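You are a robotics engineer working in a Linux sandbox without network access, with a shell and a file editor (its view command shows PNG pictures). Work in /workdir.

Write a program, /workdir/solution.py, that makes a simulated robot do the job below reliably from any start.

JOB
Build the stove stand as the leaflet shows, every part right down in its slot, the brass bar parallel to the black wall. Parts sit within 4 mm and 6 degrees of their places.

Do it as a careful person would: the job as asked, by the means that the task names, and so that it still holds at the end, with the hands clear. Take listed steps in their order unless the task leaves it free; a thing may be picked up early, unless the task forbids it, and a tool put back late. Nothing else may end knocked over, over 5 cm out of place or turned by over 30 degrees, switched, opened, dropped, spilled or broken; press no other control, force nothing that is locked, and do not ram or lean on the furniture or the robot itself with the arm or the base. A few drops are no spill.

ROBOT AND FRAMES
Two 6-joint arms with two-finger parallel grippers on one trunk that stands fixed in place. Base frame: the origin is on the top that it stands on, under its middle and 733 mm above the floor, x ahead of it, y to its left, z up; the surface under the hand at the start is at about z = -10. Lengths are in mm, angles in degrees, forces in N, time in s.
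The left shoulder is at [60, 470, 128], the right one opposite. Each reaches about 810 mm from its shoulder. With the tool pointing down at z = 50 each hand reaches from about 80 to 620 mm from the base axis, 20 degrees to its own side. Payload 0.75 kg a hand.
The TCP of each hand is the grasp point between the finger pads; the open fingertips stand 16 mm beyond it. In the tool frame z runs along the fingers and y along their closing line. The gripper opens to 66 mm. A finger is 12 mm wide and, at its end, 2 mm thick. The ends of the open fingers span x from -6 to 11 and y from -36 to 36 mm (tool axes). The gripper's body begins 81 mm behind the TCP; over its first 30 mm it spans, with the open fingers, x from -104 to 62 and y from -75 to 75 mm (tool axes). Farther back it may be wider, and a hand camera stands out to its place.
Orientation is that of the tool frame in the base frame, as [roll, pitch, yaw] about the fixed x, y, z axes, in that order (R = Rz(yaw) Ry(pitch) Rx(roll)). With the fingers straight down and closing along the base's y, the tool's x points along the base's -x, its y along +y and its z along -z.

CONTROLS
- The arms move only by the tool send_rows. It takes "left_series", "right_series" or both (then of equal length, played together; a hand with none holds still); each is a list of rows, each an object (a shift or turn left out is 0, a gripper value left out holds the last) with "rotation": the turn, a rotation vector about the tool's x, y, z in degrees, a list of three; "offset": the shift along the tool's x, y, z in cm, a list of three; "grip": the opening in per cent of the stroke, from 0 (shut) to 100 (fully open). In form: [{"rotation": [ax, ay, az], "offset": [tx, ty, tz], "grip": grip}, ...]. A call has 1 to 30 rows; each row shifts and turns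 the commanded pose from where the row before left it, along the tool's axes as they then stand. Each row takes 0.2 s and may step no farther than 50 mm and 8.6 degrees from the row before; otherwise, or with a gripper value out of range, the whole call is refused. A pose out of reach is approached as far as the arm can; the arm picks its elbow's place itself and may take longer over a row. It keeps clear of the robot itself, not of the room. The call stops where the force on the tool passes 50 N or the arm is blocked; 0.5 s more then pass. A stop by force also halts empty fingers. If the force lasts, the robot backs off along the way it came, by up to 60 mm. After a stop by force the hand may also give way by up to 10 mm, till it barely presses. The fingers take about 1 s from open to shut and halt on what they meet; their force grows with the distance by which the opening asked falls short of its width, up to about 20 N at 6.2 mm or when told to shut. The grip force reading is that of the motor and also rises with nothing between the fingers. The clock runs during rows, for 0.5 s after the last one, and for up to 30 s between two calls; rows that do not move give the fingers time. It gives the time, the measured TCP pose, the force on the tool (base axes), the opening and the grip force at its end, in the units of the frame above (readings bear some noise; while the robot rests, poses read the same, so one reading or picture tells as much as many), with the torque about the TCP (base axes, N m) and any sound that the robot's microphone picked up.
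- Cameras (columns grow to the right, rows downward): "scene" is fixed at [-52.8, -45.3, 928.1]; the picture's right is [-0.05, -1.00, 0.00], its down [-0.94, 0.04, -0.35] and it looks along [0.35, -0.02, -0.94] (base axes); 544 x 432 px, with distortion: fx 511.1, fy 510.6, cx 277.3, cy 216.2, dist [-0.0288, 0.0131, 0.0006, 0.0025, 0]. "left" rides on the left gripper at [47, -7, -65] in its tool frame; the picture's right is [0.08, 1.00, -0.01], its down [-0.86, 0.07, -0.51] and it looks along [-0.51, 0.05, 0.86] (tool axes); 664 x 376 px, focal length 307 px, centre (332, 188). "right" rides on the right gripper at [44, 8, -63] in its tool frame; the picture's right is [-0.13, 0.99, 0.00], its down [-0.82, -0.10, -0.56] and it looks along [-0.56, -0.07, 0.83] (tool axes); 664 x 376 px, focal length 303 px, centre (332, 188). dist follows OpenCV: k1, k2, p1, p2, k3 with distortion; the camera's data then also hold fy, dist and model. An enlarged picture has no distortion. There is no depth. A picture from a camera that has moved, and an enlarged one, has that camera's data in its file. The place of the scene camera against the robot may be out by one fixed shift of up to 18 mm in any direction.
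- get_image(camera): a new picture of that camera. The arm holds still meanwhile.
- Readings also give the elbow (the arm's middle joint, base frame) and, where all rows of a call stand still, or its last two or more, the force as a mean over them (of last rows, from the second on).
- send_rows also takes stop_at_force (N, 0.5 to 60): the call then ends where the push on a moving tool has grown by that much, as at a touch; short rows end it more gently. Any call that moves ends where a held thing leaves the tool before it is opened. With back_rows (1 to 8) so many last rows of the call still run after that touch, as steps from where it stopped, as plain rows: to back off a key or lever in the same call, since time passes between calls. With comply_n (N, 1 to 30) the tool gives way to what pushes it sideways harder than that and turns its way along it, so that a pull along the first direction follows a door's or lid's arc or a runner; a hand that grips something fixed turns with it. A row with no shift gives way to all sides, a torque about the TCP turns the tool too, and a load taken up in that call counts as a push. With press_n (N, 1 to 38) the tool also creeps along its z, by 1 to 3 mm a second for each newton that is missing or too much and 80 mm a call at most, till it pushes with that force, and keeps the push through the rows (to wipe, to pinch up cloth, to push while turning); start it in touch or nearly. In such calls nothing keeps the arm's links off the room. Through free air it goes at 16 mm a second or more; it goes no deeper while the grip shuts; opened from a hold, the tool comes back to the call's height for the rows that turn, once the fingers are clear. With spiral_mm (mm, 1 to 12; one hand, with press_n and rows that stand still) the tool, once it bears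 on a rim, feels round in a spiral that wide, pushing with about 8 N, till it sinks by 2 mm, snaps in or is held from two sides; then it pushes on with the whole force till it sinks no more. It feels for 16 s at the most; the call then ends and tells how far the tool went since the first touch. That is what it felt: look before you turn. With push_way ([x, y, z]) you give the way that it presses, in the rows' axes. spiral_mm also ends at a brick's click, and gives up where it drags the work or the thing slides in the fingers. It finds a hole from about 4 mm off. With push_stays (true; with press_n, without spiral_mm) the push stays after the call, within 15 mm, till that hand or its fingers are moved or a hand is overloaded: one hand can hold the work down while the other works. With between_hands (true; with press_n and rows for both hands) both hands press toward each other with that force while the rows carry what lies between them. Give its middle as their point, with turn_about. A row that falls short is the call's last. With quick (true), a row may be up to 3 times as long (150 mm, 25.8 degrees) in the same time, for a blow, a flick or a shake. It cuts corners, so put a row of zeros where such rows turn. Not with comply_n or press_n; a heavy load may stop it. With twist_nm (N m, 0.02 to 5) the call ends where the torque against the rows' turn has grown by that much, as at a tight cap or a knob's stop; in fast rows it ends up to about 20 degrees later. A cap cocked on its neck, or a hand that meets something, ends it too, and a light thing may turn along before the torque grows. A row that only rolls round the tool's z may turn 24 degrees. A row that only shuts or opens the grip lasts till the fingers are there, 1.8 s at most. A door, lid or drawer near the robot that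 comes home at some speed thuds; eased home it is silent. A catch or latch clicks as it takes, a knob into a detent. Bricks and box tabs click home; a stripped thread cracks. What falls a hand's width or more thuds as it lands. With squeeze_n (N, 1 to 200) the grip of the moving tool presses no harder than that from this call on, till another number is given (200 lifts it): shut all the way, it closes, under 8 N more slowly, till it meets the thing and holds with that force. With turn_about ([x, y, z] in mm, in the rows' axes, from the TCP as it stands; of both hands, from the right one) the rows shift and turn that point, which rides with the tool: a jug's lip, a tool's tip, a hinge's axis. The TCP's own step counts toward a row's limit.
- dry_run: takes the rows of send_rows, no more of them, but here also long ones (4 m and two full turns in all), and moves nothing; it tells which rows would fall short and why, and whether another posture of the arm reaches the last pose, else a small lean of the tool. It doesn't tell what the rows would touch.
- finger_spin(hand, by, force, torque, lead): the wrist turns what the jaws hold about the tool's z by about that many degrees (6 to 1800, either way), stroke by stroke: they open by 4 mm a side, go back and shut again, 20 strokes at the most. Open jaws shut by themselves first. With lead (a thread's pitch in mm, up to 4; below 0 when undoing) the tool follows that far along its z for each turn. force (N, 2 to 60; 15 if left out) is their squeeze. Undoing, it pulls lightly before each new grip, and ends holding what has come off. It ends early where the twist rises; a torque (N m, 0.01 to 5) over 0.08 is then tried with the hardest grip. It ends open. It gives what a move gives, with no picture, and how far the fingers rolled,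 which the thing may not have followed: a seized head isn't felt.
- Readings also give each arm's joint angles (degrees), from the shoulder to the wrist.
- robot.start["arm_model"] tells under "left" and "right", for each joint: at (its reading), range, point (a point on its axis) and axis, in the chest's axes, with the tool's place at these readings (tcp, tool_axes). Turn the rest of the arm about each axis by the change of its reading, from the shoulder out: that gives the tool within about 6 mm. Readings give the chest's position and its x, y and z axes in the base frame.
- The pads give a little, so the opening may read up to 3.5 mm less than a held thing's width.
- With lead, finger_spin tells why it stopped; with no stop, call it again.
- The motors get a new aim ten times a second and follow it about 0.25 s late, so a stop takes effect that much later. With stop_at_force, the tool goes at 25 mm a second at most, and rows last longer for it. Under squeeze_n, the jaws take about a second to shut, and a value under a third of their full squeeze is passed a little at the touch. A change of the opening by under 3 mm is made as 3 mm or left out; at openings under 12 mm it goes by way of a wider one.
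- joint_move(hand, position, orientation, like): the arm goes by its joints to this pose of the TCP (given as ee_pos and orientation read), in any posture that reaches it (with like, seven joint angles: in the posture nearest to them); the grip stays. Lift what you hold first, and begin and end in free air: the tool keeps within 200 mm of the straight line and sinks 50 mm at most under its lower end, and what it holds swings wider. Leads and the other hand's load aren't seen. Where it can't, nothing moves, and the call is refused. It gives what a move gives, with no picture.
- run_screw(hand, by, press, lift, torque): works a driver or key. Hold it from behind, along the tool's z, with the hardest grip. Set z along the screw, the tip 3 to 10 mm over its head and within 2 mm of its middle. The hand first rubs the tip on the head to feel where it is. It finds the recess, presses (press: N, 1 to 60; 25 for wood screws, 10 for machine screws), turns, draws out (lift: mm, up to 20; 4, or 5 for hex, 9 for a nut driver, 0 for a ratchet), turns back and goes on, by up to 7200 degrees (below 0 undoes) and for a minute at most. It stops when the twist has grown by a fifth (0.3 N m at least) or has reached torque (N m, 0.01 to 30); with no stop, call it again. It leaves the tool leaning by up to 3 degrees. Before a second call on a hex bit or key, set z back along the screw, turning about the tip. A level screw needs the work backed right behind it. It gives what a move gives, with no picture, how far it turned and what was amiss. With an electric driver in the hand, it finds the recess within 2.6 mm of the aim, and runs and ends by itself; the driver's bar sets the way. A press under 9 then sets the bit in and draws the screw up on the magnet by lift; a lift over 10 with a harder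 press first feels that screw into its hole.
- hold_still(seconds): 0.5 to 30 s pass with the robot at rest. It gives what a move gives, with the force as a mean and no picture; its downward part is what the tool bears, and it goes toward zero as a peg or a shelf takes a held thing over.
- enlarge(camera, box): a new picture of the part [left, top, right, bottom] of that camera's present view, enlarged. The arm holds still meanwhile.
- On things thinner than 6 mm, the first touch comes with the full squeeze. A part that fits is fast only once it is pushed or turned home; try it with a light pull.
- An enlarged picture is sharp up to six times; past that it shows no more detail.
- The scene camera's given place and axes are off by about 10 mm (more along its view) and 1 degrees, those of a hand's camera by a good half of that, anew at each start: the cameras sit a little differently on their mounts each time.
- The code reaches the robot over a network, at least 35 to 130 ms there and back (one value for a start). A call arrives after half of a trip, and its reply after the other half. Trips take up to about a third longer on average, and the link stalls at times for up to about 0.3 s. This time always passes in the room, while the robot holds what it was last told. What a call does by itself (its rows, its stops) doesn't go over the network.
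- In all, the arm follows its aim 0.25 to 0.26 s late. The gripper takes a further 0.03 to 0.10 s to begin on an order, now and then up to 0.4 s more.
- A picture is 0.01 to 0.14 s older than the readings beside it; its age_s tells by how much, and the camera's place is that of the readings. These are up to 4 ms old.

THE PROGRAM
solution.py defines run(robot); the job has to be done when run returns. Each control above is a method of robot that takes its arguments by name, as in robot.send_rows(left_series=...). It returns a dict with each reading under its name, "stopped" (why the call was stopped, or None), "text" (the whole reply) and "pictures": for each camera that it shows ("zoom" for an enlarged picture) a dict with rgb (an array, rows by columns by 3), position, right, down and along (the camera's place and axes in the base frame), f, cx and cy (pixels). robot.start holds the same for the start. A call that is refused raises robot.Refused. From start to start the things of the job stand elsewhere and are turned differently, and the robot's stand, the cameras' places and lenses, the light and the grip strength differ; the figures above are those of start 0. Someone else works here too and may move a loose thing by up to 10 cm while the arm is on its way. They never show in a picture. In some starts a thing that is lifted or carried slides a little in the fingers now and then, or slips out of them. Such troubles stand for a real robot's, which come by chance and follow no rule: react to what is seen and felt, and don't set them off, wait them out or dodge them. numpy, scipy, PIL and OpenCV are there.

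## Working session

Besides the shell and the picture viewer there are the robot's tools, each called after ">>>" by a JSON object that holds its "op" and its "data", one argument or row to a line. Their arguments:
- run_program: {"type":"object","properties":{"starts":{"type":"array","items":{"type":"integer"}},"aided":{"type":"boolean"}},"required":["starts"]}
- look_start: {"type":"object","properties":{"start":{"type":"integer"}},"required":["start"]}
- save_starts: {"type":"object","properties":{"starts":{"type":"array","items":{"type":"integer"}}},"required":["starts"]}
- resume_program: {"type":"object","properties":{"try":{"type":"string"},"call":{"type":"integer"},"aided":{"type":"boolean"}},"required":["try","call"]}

Start 0 reads:
t: 0.0
left_ee_pos: [350.7, 34.0, 203.2]
left_orientation: [179.1, -0.6, 179.7]
left_contact_force: [-1.5, 1.6, -0.6]
left_wrist_torque: [-0.06, 0.02, -0.04]
left_finger_gap: 66.1
left_gripper_force: 0.2
left_joint angles: [56.3, 40.6, 0.0, 32.7, 0.0, 107.8, 56.0]
left_elbow: [193.0, 270.2, 317.1]
right_ee_pos: [353.9, -219.6, 205.2]
right_orientation: [-179.4, -0.7, -179.8]
right_contact_force: [0.1, 0.0, 0.9]
right_wrist_torque: [-0.02, -0.01, -0.05]
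right_finger_gap: 66.1
right_gripper_force: 0.0
right_joint angles: [40.4, 5.9, 0.0, 87.1, 0.0, 88.0, 40.1]
right_elbow: [127.9, -412.0, 419.9]
chest position: [0.1, 0.1, 127.8]
chest axes: [[1.0, 0.0, 0.0], [0.0, 1.0, 0.0], [0.0, 0.0, 1.0]]
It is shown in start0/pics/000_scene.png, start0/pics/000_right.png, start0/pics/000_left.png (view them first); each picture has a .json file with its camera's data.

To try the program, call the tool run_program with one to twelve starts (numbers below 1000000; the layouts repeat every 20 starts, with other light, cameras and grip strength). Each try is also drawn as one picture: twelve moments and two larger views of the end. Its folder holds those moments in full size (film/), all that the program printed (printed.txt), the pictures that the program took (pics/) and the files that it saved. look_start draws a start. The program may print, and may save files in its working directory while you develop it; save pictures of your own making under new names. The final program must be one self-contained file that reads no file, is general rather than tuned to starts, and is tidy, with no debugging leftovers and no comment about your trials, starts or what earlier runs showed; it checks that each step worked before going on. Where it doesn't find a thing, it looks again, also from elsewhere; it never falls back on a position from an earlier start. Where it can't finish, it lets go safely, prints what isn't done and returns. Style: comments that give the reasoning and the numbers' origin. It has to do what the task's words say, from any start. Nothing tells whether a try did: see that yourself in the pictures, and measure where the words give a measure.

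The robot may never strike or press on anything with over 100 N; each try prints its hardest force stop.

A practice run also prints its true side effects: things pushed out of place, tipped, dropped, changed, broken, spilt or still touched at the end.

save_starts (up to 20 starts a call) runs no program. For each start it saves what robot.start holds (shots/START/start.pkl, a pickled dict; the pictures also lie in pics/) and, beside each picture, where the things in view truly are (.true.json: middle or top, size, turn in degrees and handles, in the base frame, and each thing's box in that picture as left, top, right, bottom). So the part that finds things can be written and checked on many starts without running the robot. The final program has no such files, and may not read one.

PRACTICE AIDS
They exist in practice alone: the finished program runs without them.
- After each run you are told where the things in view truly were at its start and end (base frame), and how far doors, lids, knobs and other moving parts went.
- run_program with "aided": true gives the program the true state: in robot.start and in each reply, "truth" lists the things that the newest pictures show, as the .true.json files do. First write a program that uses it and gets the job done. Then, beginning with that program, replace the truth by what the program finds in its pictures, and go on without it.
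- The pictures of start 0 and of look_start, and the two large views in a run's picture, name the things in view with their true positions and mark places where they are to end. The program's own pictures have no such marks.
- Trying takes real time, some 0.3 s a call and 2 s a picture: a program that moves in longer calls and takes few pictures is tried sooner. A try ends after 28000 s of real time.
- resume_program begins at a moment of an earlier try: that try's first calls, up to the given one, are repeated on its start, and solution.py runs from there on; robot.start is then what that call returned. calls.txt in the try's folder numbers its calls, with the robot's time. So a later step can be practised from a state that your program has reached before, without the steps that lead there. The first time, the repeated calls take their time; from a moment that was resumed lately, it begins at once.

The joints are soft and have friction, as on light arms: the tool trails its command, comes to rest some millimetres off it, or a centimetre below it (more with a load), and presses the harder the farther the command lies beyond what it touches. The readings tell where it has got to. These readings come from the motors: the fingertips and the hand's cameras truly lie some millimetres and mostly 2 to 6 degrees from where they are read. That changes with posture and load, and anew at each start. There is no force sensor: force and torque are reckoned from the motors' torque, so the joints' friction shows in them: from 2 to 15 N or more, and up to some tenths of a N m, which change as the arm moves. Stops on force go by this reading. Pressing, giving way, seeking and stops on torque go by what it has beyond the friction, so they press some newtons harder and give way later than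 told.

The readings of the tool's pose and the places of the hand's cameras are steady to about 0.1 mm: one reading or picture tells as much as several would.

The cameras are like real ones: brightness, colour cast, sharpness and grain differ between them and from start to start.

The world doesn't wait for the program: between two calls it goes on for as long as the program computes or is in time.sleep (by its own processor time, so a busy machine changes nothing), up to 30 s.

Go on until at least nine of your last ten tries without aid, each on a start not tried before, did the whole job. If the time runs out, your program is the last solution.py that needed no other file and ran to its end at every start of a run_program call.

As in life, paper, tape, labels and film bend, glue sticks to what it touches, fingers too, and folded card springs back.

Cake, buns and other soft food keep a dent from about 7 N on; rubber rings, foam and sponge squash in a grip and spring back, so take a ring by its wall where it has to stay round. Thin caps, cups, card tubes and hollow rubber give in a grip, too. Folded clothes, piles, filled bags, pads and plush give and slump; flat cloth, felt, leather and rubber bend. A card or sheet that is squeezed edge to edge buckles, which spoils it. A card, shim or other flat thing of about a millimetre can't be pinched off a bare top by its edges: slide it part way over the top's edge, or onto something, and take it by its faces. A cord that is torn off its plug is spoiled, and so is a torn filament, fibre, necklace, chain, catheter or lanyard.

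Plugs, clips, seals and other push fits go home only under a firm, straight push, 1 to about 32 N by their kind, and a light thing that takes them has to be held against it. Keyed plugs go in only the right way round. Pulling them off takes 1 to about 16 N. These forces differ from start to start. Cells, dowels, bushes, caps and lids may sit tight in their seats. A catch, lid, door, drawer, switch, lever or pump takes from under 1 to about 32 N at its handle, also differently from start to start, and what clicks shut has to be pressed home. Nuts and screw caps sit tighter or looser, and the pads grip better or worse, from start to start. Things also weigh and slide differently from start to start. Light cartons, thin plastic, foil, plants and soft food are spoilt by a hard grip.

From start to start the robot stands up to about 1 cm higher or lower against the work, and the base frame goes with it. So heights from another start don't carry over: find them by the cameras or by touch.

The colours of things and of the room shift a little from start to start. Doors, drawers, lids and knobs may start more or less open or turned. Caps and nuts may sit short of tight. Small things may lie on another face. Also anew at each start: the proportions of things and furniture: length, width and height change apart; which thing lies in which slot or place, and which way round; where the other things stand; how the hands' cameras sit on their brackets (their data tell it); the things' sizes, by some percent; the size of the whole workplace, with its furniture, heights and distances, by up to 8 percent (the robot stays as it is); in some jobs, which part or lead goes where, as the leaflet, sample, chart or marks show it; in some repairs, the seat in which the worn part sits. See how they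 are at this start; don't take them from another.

```bash
cd /workdir && ls -laR . | head -50 && cat start0/pics/*.json
```

```text
.:
total 16
drwxr-xr-x  4 agent agent 4096 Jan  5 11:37 .
drwxr-xr-x 22 root  root  4096 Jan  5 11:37 ..
drwxr-xr-x  2 agent agent 4096 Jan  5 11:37 pics
drwxr-xr-x  3 agent agent 4096 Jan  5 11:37 start0

./pics:
total 8
drwxr-xr-x 2 agent agent 4096 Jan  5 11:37 .
drwxr-xr-x 4 agent agent 4096 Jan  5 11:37 ..

./start0:
total 12
drwxr-xr-x 3 agent agent 4096 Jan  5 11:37 .
drwxr-xr-x 4 agent agent 4096 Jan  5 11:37 ..
drwxr-xr-x 2 agent agent 4096 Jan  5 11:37 pics

./start0/pics:
total 992
drwxr-xr-x 2 agent agent   4096 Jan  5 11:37 .
drwxr-xr-x 3 agent agent   4096 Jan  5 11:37 ..
-rw-r--r-- 1 agent agent    192 Jan  1  1970 000_left.json
-rw-r--r-- 1 agent agent 330505 Jan  1  1970 000_left.png
-rw-r--r-- 1 agent agent    198 Jan  1  1970 000_right.json
-rw-r--r-- 1 agent agent 309518 Jan  1  1970 000_right.png
-rw-r--r-- 1 agent agent    270 Jan  1  1970 000_scene.json
-rw-r--r-- 1 agent agent 348335 Jan  1  1970 000_scene.png
{"position": [305.0, 25.4, 269.4], "right": [-0.077, 0.9967, 0.0281], "down": [0.8633, 0.0525, 0.502], "along": [0.4988, 0.0629, -0.8645], "f": 307.4, "cx": 332.0, "cy": 188.0, "age_s": 0.036}{"position": [311.5, -211.5, 269.0], "right": [0.1224, 0.9924, -0.0133], "down": [0.8281, -0.0947, 0.5525], "along": [0.5471, -0.0786, -0.8334], "f": 303.2, "cx": 332.0, "cy": 188.0, "age_s": 0.042}{"position": [-52.8, -45.3, 928.1], "right": [-0.0459, -0.9989, 0.0], "down": [-0.936, 0.043, -0.3493], "along": [0.3489, -0.016, -0.937], "f": 511.1, "cx": 277.3, "cy": 216.2, "fy": 510.6, "dist": [-0.0288, 0.0131, 0.0006, 0.0025, 0], "model": "radial", "age_s": 0.052}
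```

View /workdir/start0/pics/000_scene.png

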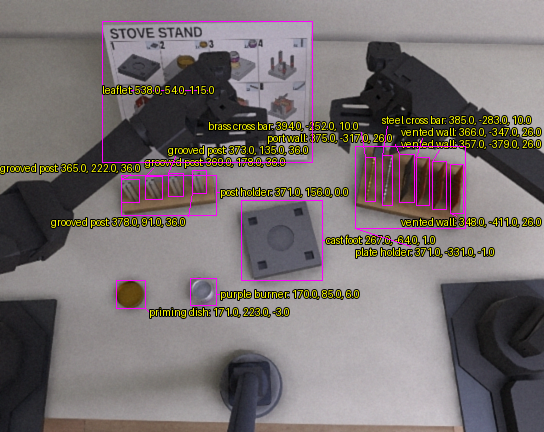

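View /workdir/start0/pics/000_left.png

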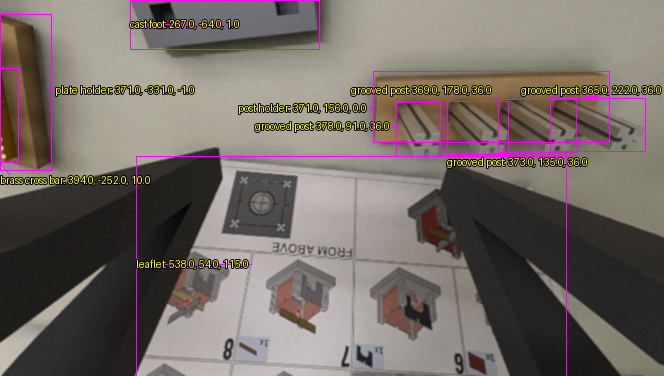

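View /workdir/start0/pics/000_right.png

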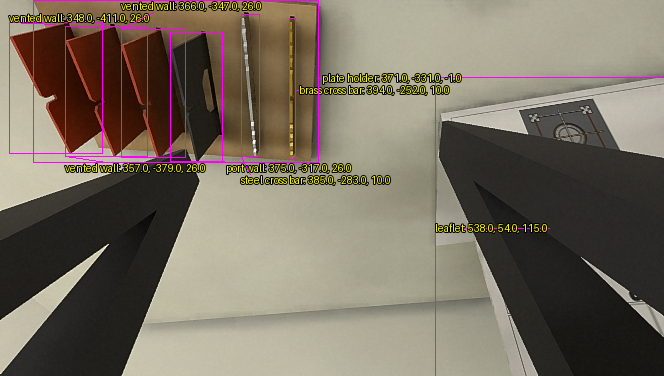

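>>> {"op": "save_starts", "data": {
  "starts": [0,1,2,3,4,5,6,7,8,9,10,11,12,13,14,15,16,17,18,19]
}}

```text
shots/0: start.pkl, pics/000_scene.true.json, pics/000_right.true.json, pics/000_left.true.json
shots/1: start.pkl, pics/000_scene.true.json, pics/000_right.true.json, pics/000_left.true.json
shots/2: start.pkl, pics/000_scene.true.json, pics/000_right.true.json, pics/000_left.true.json
shots/3: start.pkl, pics/000_scene.true.json, pics/000_right.true.json, pics/000_left.true.json
shots/4: start.pkl, pics/000_scene.true.json, pics/000_right.true.json, pics/000_left.true.json
shots/5: start.pkl, pics/000_scene.true.json, pics/000_right.true.json, pics/000_left.true.json
shots/6: start.pkl, pics/000_scene.true.json, pics/000_right.true.json, pics/000_left.true.json
shots/7: start.pkl, pics/000_scene.true.json, pics/000_right.true.json, pics/000_left.true.json
shots/8: start.pkl, pics/000_scene.true.json, pics/000_right.true.json, pics/000_left.true.json
shots/9: start.pkl, pics/000_scene.true.json, pics/000_right.true.json, pics/000_left.true.json
shots/10: start.pkl, pics/000_scene.true.json, pics/000_right.true.json, pics/000_left.true.json
shots/11: start.pkl, pics/000_scene.true.json, pics/000_right.true.json, pics/000_left.true.json
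shots/12: start.pkl, pics/000_scene.true.json, pics/000_right.true.json, pics/000_left.true.json
shots/13: start.pkl, pics/000_scene.true.json, pics/000_right.true.json, pics/000_left.true.json
shots/14: start.pkl, pics/000_scene.true.json, pics/000_right.true.json, pics/000_left.true.json
shots/15: start.pkl, pics/000_scene.true.json, pics/000_right.true.json, pics/000_left.true.json
shots/16: start.pkl, pics/000_scene.true.json, pics/000_right.true.json, pics/000_left.true.json
shots/17: start.pkl, pics/000_scene.true.json, pics/000_right.true.json, pics/000_left.true.json
shots/18: start.pkl, pics/000_scene.true.json, pics/000_right.true.json, pics/000_left.true.json
shots/19: start.pkl, pics/000_scene.true.json, pics/000_right.true.json, pics/000_left.true.json
```

```bash
cd /workdir && ls -R shots/0 && cat shots/0/pics/000_scene.true.json && echo && python3 -c "
import pickle
d=pickle.load(open('shots/0/start.pkl','rb'))
for k,v in d.items():
    if k=='pictures':
        for c,p in v.items():
            print(c,{a:(b if a!='rgb' else b.shape) for a,b in p.items()})
    else: print(k,':',v)
"; nproc; free -g; python3 -V; pip list 2>/dev/null
```

```text
shots/0:
pics
start.pkl

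shots/0/pics:
000_left.json
000_left.png
000_left.true.json
000_right.json
000_right.png
000_right.true.json
000_scene.json
000_scene.png
000_scene.true.json
{"time_s": 0.0, "things": [{"name": "cast foot", "centre": [267.0, -64.0, 1.0], "size": [131.0, 131.0, 21.0], "yaw": 10.0, "tilt": 0, "foot_top_z": [-10.0, 11.0], "box": [241, 200, 322, 280]}, {"name": "priming dish", "centre": [171.0, 223.0, -3.0], "size": [51.0, 51.0, 14.0], "yaw": 68.0, "tilt": 0, "foot_top_z": [-10.0, 4.0], "box": [116, 280, 145, 308]}, {"name": "purple burner", "centre": [170.0, 85.0, 6.0], "size": [46.0, 46.0, 31.0], "yaw": 158.0, "tilt": 0, "foot_top_z": [-10.0, 22.0], "box": [190, 278, 216, 305]}, {"name": "grooved post", "centre": [365.0, 222.0, 36.0], "size": [16.0, 16.0, 81.0], "yaw": 96.0, "tilt": 0, "foot_top_z": [-4.0, 77.0], "box": [121, 179, 139, 202]}, {"name": "grooved post", "centre": [369.0, 178.0, 36.0], "size": [16.0, 16.0, 81.0], "yaw": 96.0, "tilt": 0, "foot_top_z": [-4.0, 77.0], "box": [145, 176, 162, 199]}, {"name": "grooved post", "centre": [373.0, 135.0, 36.0], "size": [16.0, 16.0, 81.0], "yaw": -172.0, "tilt": 0, "foot_top_z": [-4.0, 77.0], "box": [168, 173, 183, 196]}, {"name": "grooved post", "centre": [378.0, 91.0, 36.0], "size": [16.0, 16.0, 81.0], "yaw": -82.0, "tilt": 0, "foot_top_z": [-4.0, 77.0], "box": [192, 170, 206, 193]}, {"name": "vented wall", "centre": [348.0, -411.0, 26.0], "size": [82.0, 2.0, 61.0], "yaw": 164.0, "tilt": 0, "foot_top_z": [-4.0, 57.0], "box": [450, 164, 463, 213]}, {"name": "vented wall", "centre": [357.0, -379.0, 26.0], "size": [82.0, 2.0, 61.0], "yaw": 164.0, "tilt": 0, "foot_top_z": [-4.0, 57.0], "box": [432, 161, 446, 209]}, {"name": "vented wall", "centre": [366.0, -347.0, 26.0], "size": [82.0, 2.0, 61.0], "yaw": 164.0, "tilt": 0, "foot_top_z":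 [-4.0, 57.0], "box": [416, 157, 429, 205]}, {"name": "port wall", "centre": [375.0, -317.0, 26.0], "size": [82.0, 2.0, 61.0], "yaw": 164.0, "tilt": 3, "foot_top_z": [-4.0, 57.0], "box": [399, 154, 414, 202]}, {"name": "brass cross bar", "centre": [394.0, -252.0, 10.0], "size": [112.0, 2.0, 19.0], "yaw": 164.0, "tilt": 0, "foot_top_z": [1.0, 20.0], "box": [365, 157, 375, 201]}, {"name": "steel cross bar", "centre": [385.0, -283.0, 10.0], "size": [112.0, 2.0, 19.0], "yaw": 164.0, "tilt": 0, "foot_top_z": [1.0, 20.0], "box": [382, 155, 392, 205]}, {"name": "leaflet", "centre": [538.0, 54.0, 115.0], "size": [366.0, 182.0, 249.0], "yaw": -91.0, "tilt": 0, "foot_top_z": [-10.0, 239.0], "box": [102, 21, 312, 162]}, {"name": "plate holder", "centre": [371.0, -331.0, -1.0], "size": [201.0, 131.0, 17.0], "yaw": -106.0, "tilt": 0, "foot_top_z": [-10.0, 8.0], "box": [355, 146, 465, 228]}, {"name": "post holder", "centre": [371.0, 156.0, 0.0], "size": [183.0, 52.0, 19.0], "yaw": -84.0, "tilt": 0, "foot_top_z": [-10.0, 10.0], "box": [121, 175, 216, 215]}]}
stopped : None
text : t: 0.0
left_ee_pos: [350.7, 34.0, 203.2]
left_orientation: [179.1, -0.6, 179.7]
left_contact_force: [-1.5, 1.6, -0.6]
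left_wrist_torque: [-0.06, 0.02, -0.04]
left_finger_gap: 66.1
left_gripper_force: 0.2
left_joint angles: [56.3, 40.6, 0.0, 32.7, 0.0, 107.8, 56.0]
left_elbow: [193.0, 270.2, 317.1]
right_ee_pos: [353.9, -219.6, 205.2]
right_orientation: [-179.4, -0.7, -179.8]
right_contact_force: [0.1, 0.0, 0.9]
right_wrist_torque: [-0.02, -0.01, -0.05]
right_finger_gap: 66.1
right_gripper_force: 0.0
right_joint angles: [40.4, 5.9, 0.0, 87.1, 0.0, 88.0, 40.1]
right_elbow: [127.9, -412.0, 419.9]
chest position: [0.1, 0.1, 127.8]
chest axes: [[1.0, 0.0, 0.0], [0.0, 1.0, 0.0], [0.0, 0.0, 1.0]]
t : 0.0
left_ee_pos : [350.7, 34.0, 203.2]
left_orientation : [179.1, -0.6, 179.7]
left_contact_force : [-1.5, 1.6, -0.6]
left_wrist_torque : [-0.06, 0.02, -0.04]
left_finger_gap : 66.1
left_gripper_force : 0.2
left_joint angles : [56.3, 40.6, 0.0, 32.7, 0.0, 107.8, 56.0]
left_elbow : [193.0, 270.2, 317.1]
right_ee_pos : [353.9, -219.6, 205.2]
right_orientation : [-179.4, -0.7, -179.8]
right_contact_force : [0.1, 0.0, 0.9]
right_wrist_torque : [-0.02, -0.01, -0.05]
right_finger_gap : 66.1
right_gripper_force : 0.0
right_joint angles : [40.4, 5.9, 0.0, 87.1, 0.0, 88.0, 40.1]
right_elbow : [127.9, -412.0, 419.9]
chest position : [0.1, 0.1, 127.8]
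chest axes : [[1.0, 0.0, 0.0], [0.0, 1.0, 0.0], [0.0, 0.0, 1.0]]
scene {'position': array([-52.8, -45.3, 928.1]), 'right': array([-0.0459, -0.9989,  0.    ]), 'down': array([-0.936 ,  0.043 , -0.3493]), 'along': array([ 0.3489, -0.016 , -0.937 ]), 'f': 511.1, 'cx': 277.3, 'cy': 216.2, 'fy': 510.6, 'dist': array([-0.0288,  0.0131,  0.0006,  0.0025,  0.    ]), 'model': 'radial', 'age_s': 0.052, 'rgb': (432, 544, 3)}
right {'position': array([ 311.5, -211.5,  269. ]), 'right': array([ 0.1224,  0.9924, -0.0133]), 'down': array([ 0.8281, -0.0947,  0.5525]), 'along': array([ 0.5471, -0.0786, -0.8334]), 'f': 303.2, 'cx': 332.0, 'cy': 188.0, 'age_s': 0.042, 'rgb': (376, 664, 3)}
left {'position': array([305. ,  25.4, 269.4]), 'right': array([-0.077 ,  0.9967,  0.0281]), 'down': array([0.8633, 0.0525, 0.502 ]), 'along': array([ 0.4988,  0.0629, -0.8645]), 'f': 307.4, 'cx': 332.0, 'cy': 188.0, 'age_s': 0.036, 'rgb': (376, 664, 3)}
arm_model : {'left': {'at': [56.33, 40.64, 0.0, 32.7, 0.01, 107.79, 56.0], 'range': [[-175.0, 175.0], [-104.0, 70.0], [0.0, 0.0], [2.0, 178.0], [-175.0, 175.0], [-105.0, 126.0], [-175.0, 175.0]], 'point': [[60.0, 470.0, -48.0], [60.0, 470.0, 0.0], [60.0, 470.0, 0.0], [193.4, 269.8, 188.9], [299.6, 110.3, 246.2], [352.7, 30.6, 274.9], [351.6, 32.3, 170.1]], 'axis': [[0.0, 0.0, -1.0], [0.8322, 0.5544, 0.0], [0.0, 0.0, 0.0], [0.8322, 0.5544, 0.0], [-0.5312, 0.7973, -0.2866], [0.8323, 0.5544, -0.0002], [0.0111, -0.0163, 0.9998]], 'slides': [False, False, False, False, False, False, False], 'tcp': [350.6, 33.8, 75.2], 'tool_axes': [[-0.9999, 0.005, 0.0104], [0.0051, 0.9999, 0.0162], [-0.0103, 0.0162, -0.9998]]}, 'right': {'at': [40.42, 5.88, 0.0, 87.07, 0.04, 88.02, 40.14], 'range': [[-175.0, 175.0], [-104.0, 70.0], [0.0, 0.0], [2.0, 178.0], [-175.0, 175.0],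 [-105.0, 126.0], [-175.0, 175.0]], 'point': [[60.0, -470.0, -48.0], [60.0, -470.0, 0.0], [60.0, -470.0, 0.0], [128.5, -411.7, 292.4], [280.6, -282.2, 282.1], [356.6, -217.4, 276.9], [355.2, -218.5, 172.2]], 'axis': [[0.0, 0.0, 1.0], [-0.6484, 0.7613, 0.0], [0.0, 0.0, 0.0], [-0.6484, 0.7613, 0.0], [0.7603, 0.6475, -0.0515], [-0.6483, 0.7614, 0.0007], [-0.0134, -0.0105, -0.9999]], 'slides': [False, False, False, False, False, False, False], 'tcp': [354.0, -219.5, 77.2], 'tool_axes': [[-0.9999, -0.0039, 0.0127], [-0.004, 0.9999, -0.0105], [-0.0126, -0.0105, -0.9999]]}}
2
               total        used        free      shared  buff/cache   available
Mem:               3           0           3           0           0           3
Swap:              0           0           0
Python 3.13.15
```

>>> {"op": "look_start", "data": {
  "start": 1
}}

```text
t: 0.0
left_ee_pos: [351.1, 34.6, 207.6]
left_orientation: [179.1, -0.6, 179.8]
left_contact_force: [0.0, -1.8, 0.6]
left_wrist_torque: [-0.01, 0.03, 0.01]
left_finger_gap: 66.1
left_gripper_force: 0.1
left_joint angles: [56.2, 41.2, 0.0, 30.8, 0.0, 109.2, 56.0]
left_elbow: [195.1, 267.9, 315.0]
right_ee_pos: [331.0, -253.0, 254.6]
right_orientation: [-179.6, -0.8, -179.8]
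right_contact_force: [0.1, 0.6, 0.1]
right_wrist_torque: [0.04, -0.02, -0.02]
right_finger_gap: 66.1
right_gripper_force: 0.1
right_joint angles: [38.6, -1.6, 0.0, 86.8, 0.2, 95.6, 38.3]
right_elbow: [99.8, -437.9, 429.9]
chest position: [0.1, 0.2, 128.0]
chest axes: [[1.0, -0.0002, 0.0], [0.0002, 1.0, 0.0], [0.0, 0.0, 1.0]]
pictures: runs/002_start1/pics/000_scene.png, runs/002_start1/pics/000_right.png, runs/002_start1/pics/000_left.png
```

```bash
cd /workdir && python3 -c "
from PIL import Image
for k in range(0,20,6):
    W=Image.new('RGB',(544*3,432*2))
    for i in range(6):
        if k+i<20: W.paste(Image.open(f'shots/{k+i}/pics/000_scene.png'),(544*(i%3),432*(i//3)))
    W.save(f'pics/m{k}.png')
"; python3 -c "import cv2,scipy,numpy;print(cv2.__version__,scipy.__version__,numpy.__version__)"; python3 -c "import mujoco"; python3 -c "import matplotlib"; which gcc g++
```

```text
4.12.0 1.16.1 2.3.5Traceback (most recent call last):
  File "<string>", line 1, in <module>
    import matplotlib
ModuleNotFoundError: No module named 'matplotlib'
which: no gcc in (/usr/local/sbin:/usr/local/bin:/usr/sbin:/usr/bin:/sbin:/bin)
which: no g++ in (/usr/local/sbin:/usr/local/bin:/usr/sbin:/usr/bin:/sbin:/bin)
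```

View /workdir/pics/m0.png

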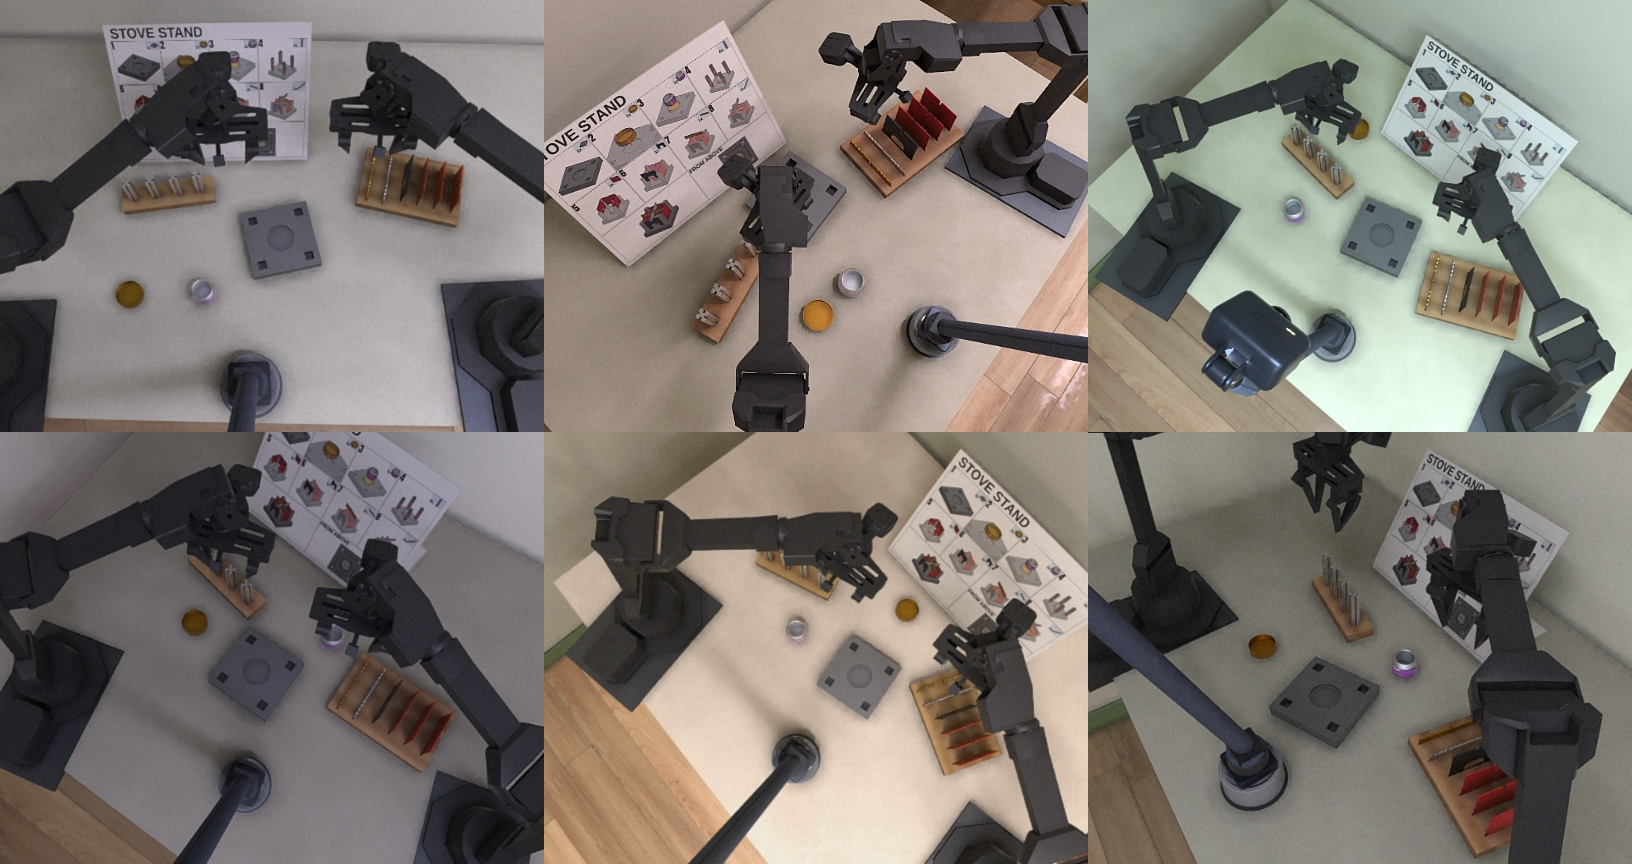

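View /workdir/pics/m6.png

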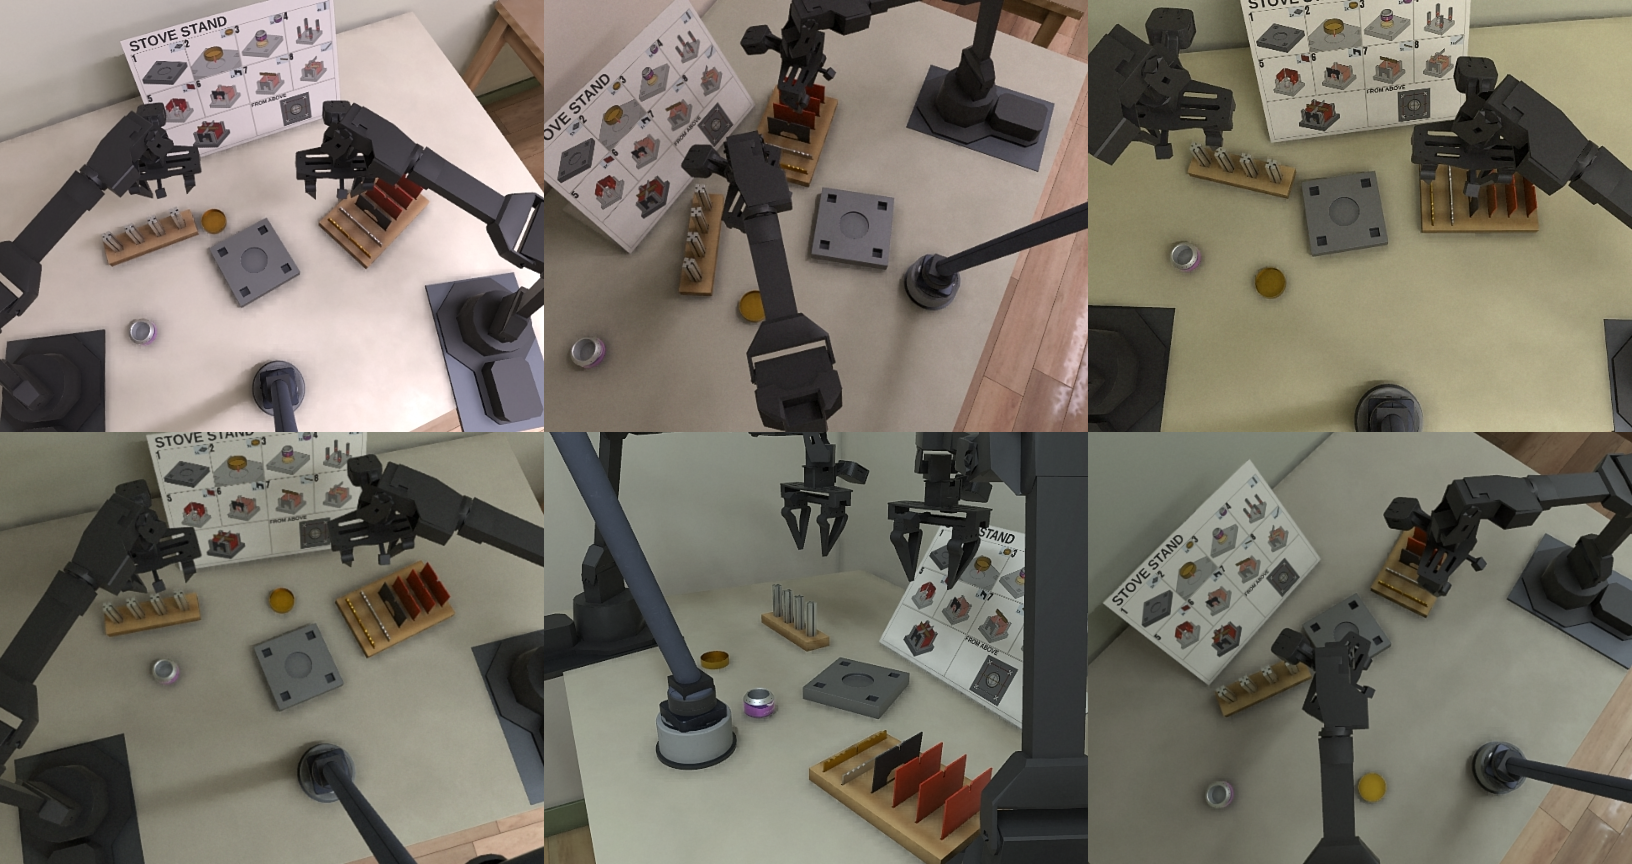

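View /workdir/pics/m12.png

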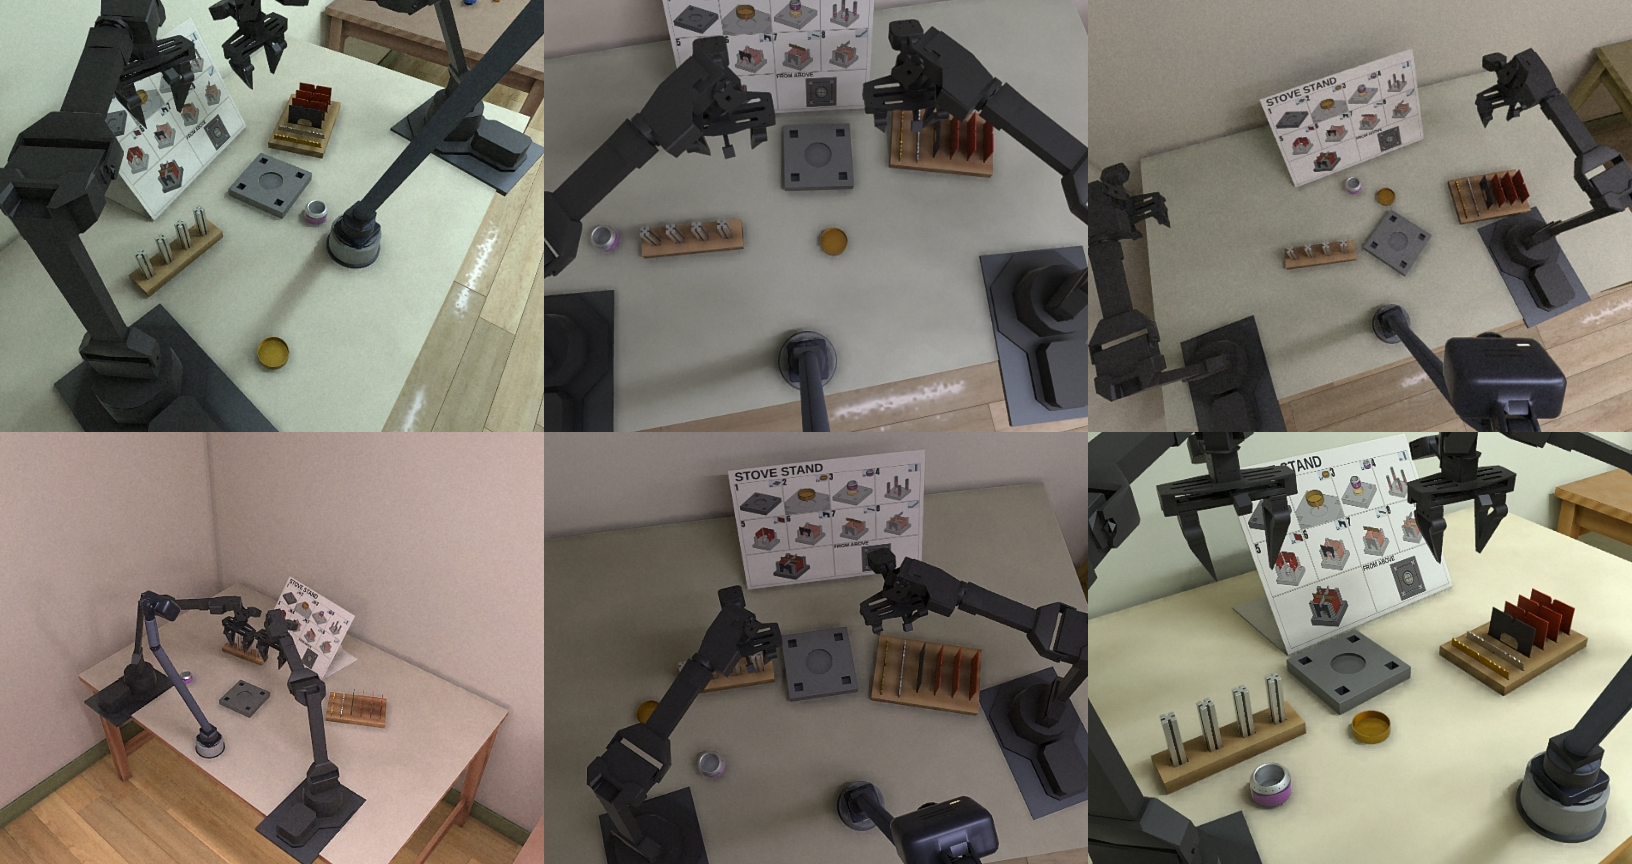

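```bash
cd /workdir && cat > tab.py <<'E'
import json,pickle,numpy as np
for s in range(20):
    d=pickle.load(open(f'shots/{s}/start.pkl','rb'))
    th={}
    for c in ['scene','left','right']:
        for t in json.load(open(f'shots/{s}/pics/000_{c}.true.json'))['things']:
            th[(t['name'],tuple(t['centre']))]=t
    p=d['pictures']['scene']
    print('==',s,'cam',p['position'],p['f'],p['rgb'].shape,'L',d['left_ee_pos'],d['left_orientation'][2],'R',d['right_ee_pos'],d['right_orientation'][2], d['arm_model']['left']['point'][1])
    seen=set()
    o=[]
    for k,t in th.items():
        if t['name'] in seen: continue
        seen.add(t['name'])
        if t['name'] in('steel cross bar','port wall'):continue
        o.append(f"{t['name'].split()[-1] if 'holder' not in t['name'] else t['name'][:3]+'H'} {[int(v) for v in t['centre']]} {[int(v) for v in t['size']]} {int(t['yaw'])}".replace(', ',','))
    print('  '+'; '.join(o))
E
python3 tab.py
```

```text
== 0 cam [-52.8 -45.3 928.1] 511.1 (432, 544, 3) L [350.7, 34.0, 203.2] 179.7 R [353.9, -219.6, 205.2] -179.8 [60.0, 470.0, 0.0]
  foot [267,-64,1] [131,131,21] 10; dish [171,223,-3] [51,51,14] 68; burner [170,85,6] [46,46,31] 158; post [365,222,36] [16,16,81] 96; wall [348,-411,26] [82,2,61] 164; bar [394,-252,10] [112,2,19] 164; leaflet [538,54,115] [366,182,249] -91; plaH [371,-331,-1] [201,131,17] -106; posH [371,156,0] [183,52,19] -84
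== 1 cam [154.7 207.  971.6] 434.3 (432, 544, 3) L [351.1, 34.6, 207.6] 179.8 R [331.0, -253.0, 254.6] -179.8 [60.0, 470.0, 0.0]
  foot [421,-88,5] [172,172,27] -92; dish [223,110,0] [66,66,18] 136; burner [201,9,12] [61,61,41] 35; post [403,249,51] [21,21,106] 97; wall [257,-464,38] [108,2,80] 163; bar [321,-257,18] [146,3,25] 163; posH [413,163,4] [240,69,25] -83; plaH [289,-360,3] [263,172,23] -107; leaflet [693,9,134] [482,218,286] -104
== 2 cam [-136.4 -150.7 1276. ] 550.8 (432, 544, 3) L [361.5, 207.9, 212.9] 179.8 R [318.5, -149.8, 212.9] 180.0 [60.0, 470.0, 0.0]
  foot [270,16,8] [154,154,25] 4; dish [509,213,4] [59,59,16] -127; burner [225,238,15] [54,54,37] 58; post [392,328,50] [18,18,95] -11; wall [266,-334,38] [96,2,72] -167; bar [223,-145,20] [131,3,23] -167; posH [368,255,7] [215,61,23] -108; plaH [245,-240,6] [235,154,20] -77; leaflet [575,-70,128] [417,191,264] -103
== 3 cam [-14.  -55.  970.1] 436.1 (432, 544, 3) L [322.3, 143.2, 270.9] 179.7 R [272.0, -95.7, 268.8] -179.8 [60.0, 470.0, 0.0]
  foot [225,63,10] [152,152,24] 76; dish [286,240,6] [59,59,16] -148; burner [365,-65,16] [54,54,37] 161; post [420,236,51] [18,18,94] 149; wall [228,-330,39] [95,2,71] 166; bar [276,-143,21] [130,3,22] 166; posH [409,213,9] [213,61,22] -115; plaH [252,-236,8] [233,152,20] -104; leaflet [648,28,136] [436,218,276] -112
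== 4 cam [ 91.9 -20.9 986.8] 433.0 (432, 544, 3) L [325.4, 133.2, 206.3] 179.7 R [320.7, -145.3, 232.1] -179.8 [60.0, 470.0, 0.0]
  foot [233,3,3] [141,141,23] -176; dish [430,11,-1] [54,54,15] -2; burner [227,182,8] [50,50,34] -29; post [328,344,41] [17,17,87] 101; wall [246,-305,30] [88,2,66] 148; bar [340,-153,13] [120,2,21] 148; posH [341,275,2] [197,56,21] -79; plaH [293,-229,1] [216,141,19] -122; leaflet [579,-78,124] [410,184,266] -100
== 5 cam [-143.6 -461.2  769.1] 531.6 (432, 544, 3) L [294.6, 195.9, 285.5] 179.9 R [342.5, -82.4, 211.1] -179.6 [60.0, 470.0, 0.0]
  foot [185,61,8] [145,145,23] -69; dish [164,254,4] [56,56,15] 169; burner [355,39,13] [51,51,35] -81; post [377,327,47] [17,17,90] 77; wall [267,-311,36] [91,2,68] 166; bar [312,-134,18] [124,2,21] 166; plaH [289,-222,6] [222,145,19] -104; posH [360,257,7] [203,58,21] -103; leaflet [586,136,125] [386,180,258] -93
== 6 cam [2.000e-01 2.000e+01 9.491e+02] 424.8 (432, 544, 3) L [382.3, 165.6, 208.7] 179.7 R [322.7, -143.6, 236.7] -179.8 [60.0, 470.0, 0.0]
  foot [276,18,5] [153,153,24] 22; dish [388,102,1] [59,59,16] 10; burner [150,275,11] [54,54,37] -116; post [348,326,46] [18,18,95] 104; wall [414,-363,34] [96,2,71] -143; bar [299,-207,16] [130,3,22] -143; posH [366,252,4] [214,61,22] -76; plaH [356,-285,3] [234,153,20] -53; leaflet [699,-8,140] [481,191,294] -77
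== 7 cam [ 130.4  390.6 1006.9] 487.2 (432, 544, 3) L [343.6, 76.9, 213.9] 179.7 R [370.0, -192.9, 215.0] -179.8 [60.0, 470.0, 0.0]
  foot [193,-54,11] [162,162,26] -167; dish [317,187,6] [63,63,17] -123; burner [576,395,17] [57,57,39] -70; post [452,181,54] [19,19,100] 104; wall [425,-332,42] [101,2,76] 5; bar [405,-128,22] [138,3,24] -174; plaH [415,-230,8] [248,162,22] -84; posH [480,105,9] [227,65,24] -70; leaflet [673,-62,131] [471,201,267] -100
== 8 cam [ 59.9  36.6 916.5] 535.8 (432, 544, 3) L [351.4, 282.8, 270.8] 179.9 R [341.8, -84.6, 212.1] -179.7 [60.0, 470.0, 0.0]
  foot [340,83,9] [133,133,21] 101; dish [214,203,6] [51,51,14] -167; burner [253,351,14] [47,47,32] 162; post [427,334,45] [16,16,82] 78; wall [383,-238,35] [83,2,62] -178; bar [377,-70,19] [113,2,19] -178; plaH [380,-154,7] [203,133,18] -88; posH [413,269,8] [186,53,19] -102; leaflet [595,59,116] [363,182,235] -80
== 9 cam [ -6.6 109.6 957.9] 480.5 (432, 544, 3) L [362.8, 205.6, 215.6] 179.7 R [321.5, -144.4, 215.0] -179.7 [60.0, 470.0, 0.0]
  foot [213,-1,11] [138,138,22] -172; dish [361,-5,7] [53,53,15] -85; burner [267,259,16] [49,49,33] -93; post [398,334,48] [17,17,86] 87; wall [306,-318,37] [87,2,64] -168; bar [269,-147,21] [118,2,20] -168; posH [395,265,10] [193,55,20] -93; plaH [287,-232,9] [212,138,18] -78; leaflet [558,-17,130] [403,182,260] -95
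== 10 cam [-282.  -597.7  433.8] 546.7 (432, 544, 3) L [324.1, 138.8, 210.0] 179.6 R [332.5, -116.3, 210.0] -179.7 [60.0, 470.0, 0.0]
  foot [285,-26,6] [134,134,21] -69; dish [157,220,2] [52,52,14] 36; burner [120,23,11] [47,47,32] 19; post [367,311,42] [16,16,83] 79; wall [144,-344,32] [84,2,62] -179; bar [140,-175,15] [114,2,20] -179; leaflet [512,-115,118] [386,189,246] -101; posH [359,245,5] [187,54,20] -97; plaH [142,-260,4] [205,134,18] -89
== 11 cam [212.6 197.7 994.9] 455.1 (432, 544, 3) L [344.5, 72.4, 206.3] 179.7 R [303.5, -181.4, 283.7] -179.8 [60.0, 470.0, 0.0]
  foot [439,-70,3] [150,150,24] -114; dish [205,181,-1] [58,58,16] -153; burner [465,371,9] [53,53,36] 177; post [569,194,44] [18,18,93] 152; wall [399,-416,32] [94,2,70] -175; bar [383,-226,14] [128,3,22] -175; posH [530,130,2] [211,60,22] -121; plaH [391,-321,1] [231,150,20] -85; leaflet [725,-10,118] [405,208,254] -94
== 12 cam [-264.   473.   734.7] 435.6 (432, 544, 3) L [294.6, 195.5, 283.5] 179.8 R [344.4, -72.7, 207.0] -179.7 [60.0, 470.0, 0.0]
  foot [240,3,4] [140,140,22] 105; dish [-50,280,1] [54,54,15] 109; burner [107,-4,10] [49,49,34] -16; post [226,343,42] [17,17,87] 93; wall [374,-293,31] [88,2,65] -152; bar [290,-137,15] [119,2,21] -152; leaflet [474,98,125] [370,171,264] -75; plaH [332,-215,3] [214,140,19] -62; posH [230,274,3] [196,56,21] -87
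== 13 cam [-17.7   8.5 998.6] 498.4 (432, 544, 3) L [339.2, 96.2, 241.3] 179.8 R [367.4, -195.9, 207.8] -179.9 [60.0, 470.0, 0.0]
  foot [408,-60,5] [141,141,22] -93; dish [224,-74,1] [54,54,15] -83; burner [271,376,10] [50,50,34] -78; post [254,275,43] [17,17,87] 179; wall [405,-414,32] [88,2,66] 169; bar [440,-239,15] [120,2,21] 169; plaH [423,-326,3] [215,141,19] -101; posH [255,204,4] [197,56,21] -89; leaflet [617,11,120] [390,192,253] -92
== 14 cam [ -59.5   96.4 1068.1] 358.5 (432, 544, 3) L [395.8, 470.8, 265.1] 179.9 R [368.2, -437.9, 270.7] -179.9 [60.0, 470.0, 0.0]
  foot [216,-110,8] [151,151,24] 34; dish [372,-136,4] [58,58,16] 53; burner [444,-51,14] [53,53,36] -9; post [283,196,49] [18,18,94] -12; wall [235,-540,37] [95,2,70] 169; bar [271,-352,19] [129,3,22] 169; plaH [253,-446,6] [231,151,20] -101
== 15 cam [ -906.2 -1119.7  1585.1] 573.1 (432, 544, 3) L [323.8, 139.1, 216.2] 179.7 R [278.9, -74.9, 274.2] -179.8 [60.0, 470.0, 0.0]
  foot [270,73,12] [148,148,24] 98; dish [503,-16,8] [57,57,16] -6; burner [205,347,18] [52,52,36] -174; post [476,346,52] [18,18,92] -172; wall [548,-392,40] [93,2,69] -151; bar [457,-229,23] [126,2,22] -151; posH [489,273,11] [207,59,22] -80; leaflet [706,84,129] [408,217,257] -101; plaH [503,-311,10] [227,148,20] -61
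== 16 cam [-125.   144.9 1316.1] 556.3 (432, 544, 3) L [322.4, 142.8, 235.9] 179.7 R [310.2, -168.0, 243.9] -179.7 [60.0, 470.0, 0.0]
  foot [360,-19,11] [169,169,27] 80; dish [365,411,6] [65,65,18] -5; burner [197,299,17] [60,60,41] -39; post [418,293,56] [20,20,105] 82; wall [198,-359,43] [106,2,79] 152; bar [297,-169,23] [144,3,25] 152; posH [404,210,10] [237,68,25] -99; plaH [247,-264,8] [259,169,23] -118; leaflet [687,-159,135] [471,217,276] -101
== 17 cam [-333.7  435.8  577.5] 573.1 (432, 544, 3) L [300.3, 290.7, 266.9] 179.9 R [288.2, -15.6, 230.2] -179.8 [60.0, 470.0, 0.0]
  foot [370,126,6] [146,146,23] -167; dish [231,152,2] [56,56,16] 112; burner [183,319,12] [52,52,35] 11; post [273,416,45] [17,17,90] 93; wall [323,-254,34] [91,2,68] -168; bar [284,-73,16] [124,2,21] -168; posH [283,344,5] [204,58,21] -82; plaH [303,-163,4] [224,146,19] -78; leaflet [606,26,135] [401,212,283] -78
== 18 cam [-56.4  49.6 950.3] 497.5 (432, 544, 3) L [369.2, 194.1, 210.8] 179.8 R [333.5, -114.9, 250.3] -179.8 [60.0, 470.0, 0.0]
  foot [297,5,7] [136,136,22] 167; dish [219,399,3] [53,53,15] -112; burner [107,228,12] [48,48,33] -51; post [369,271,44] [16,16,85] 157; wall [281,-306,33] [85,2,64] -168; bar [247,-136,17] [116,2,20] -168; posH [340,209,6] [191,55,20] -115; leaflet [586,133,120] [385,172,248] -88; plaH [264,-221,5] [209,136,18] -78
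== 19 cam [-315.9 -953.9 1302.1] 545.3 (432, 544, 3) L [333.2, 114.1, 240.3] 179.7 R [316.3, -155.1, 233.4] -179.8 [60.0, 470.0, 0.0]
  foot [331,6,7] [149,149,24] 158; dish [180,70,3] [58,58,16] 142; burner [318,395,13] [53,53,36] 136; post [376,308,47] [18,18,92] 89; wall [261,-337,36] [93,2,70] -170; bar [228,-151,18] [127,2,22] -170; plaH [245,-244,5] [228,149,20] -80; posH [375,234,6] [209,60,22] -91; leaflet [596,-36,131] [400,173,271] -83
```

View /workdir/runs/002_start1/pics/000_scene.png

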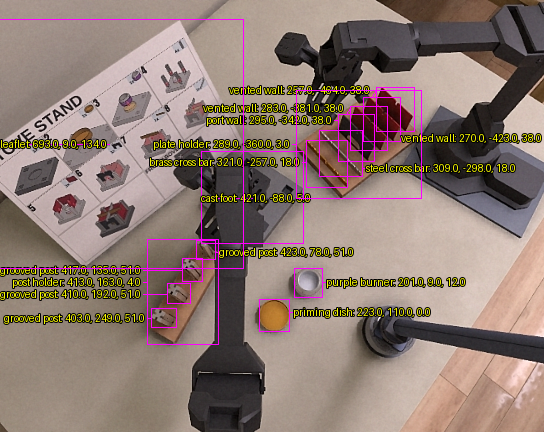

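```bash
cd /workdir && cat > solution.py <<'E'
import numpy as np
def run(robot):
    tr=robot.start['truth']
    print(type(tr), tr if not isinstance(tr,dict) else tr.keys())
    things = tr if isinstance(tr,list) else tr.get('things',tr.get('scene'))
    if isinstance(things,dict): things=things['things']
    p=robot.start['pictures']['scene']
    def proj(X):
        d=np.array(X)-p['position']
        return p['cx']+p['f']*d@p['right']/(d@p['along']), p['cy']+p['f']*d@p['down']/(d@p['along']), p['f']/(d@p['along'])
    for t in things:
        if t['name'] in ('leaflet','cast foot','priming dish','purple burner','post holder','plate holder','steel cross bar'):
            c=np.array(t['centre'],float)
            if 'holder' in t['name']: c[2]+=30
            u,v,k=proj(c); r=max(t['size'])*k*0.62
            box=[int(max(0,u-r)),int(max(0,v-r*0.8)),int(min(544,u+r)),int(min(432,v+r*0.8))]
            try:
                z=robot.enlarge(camera='scene',box=box)
                q=z['pictures']['zoom']
                print(t['name'],box,{a:(b if a!='rgb' else b.shape) for a,b in q.items()})
            except robot.Refused as e: print(e)
    print(z['text']); print(z.keys())
E
```

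```text
(no output)
```

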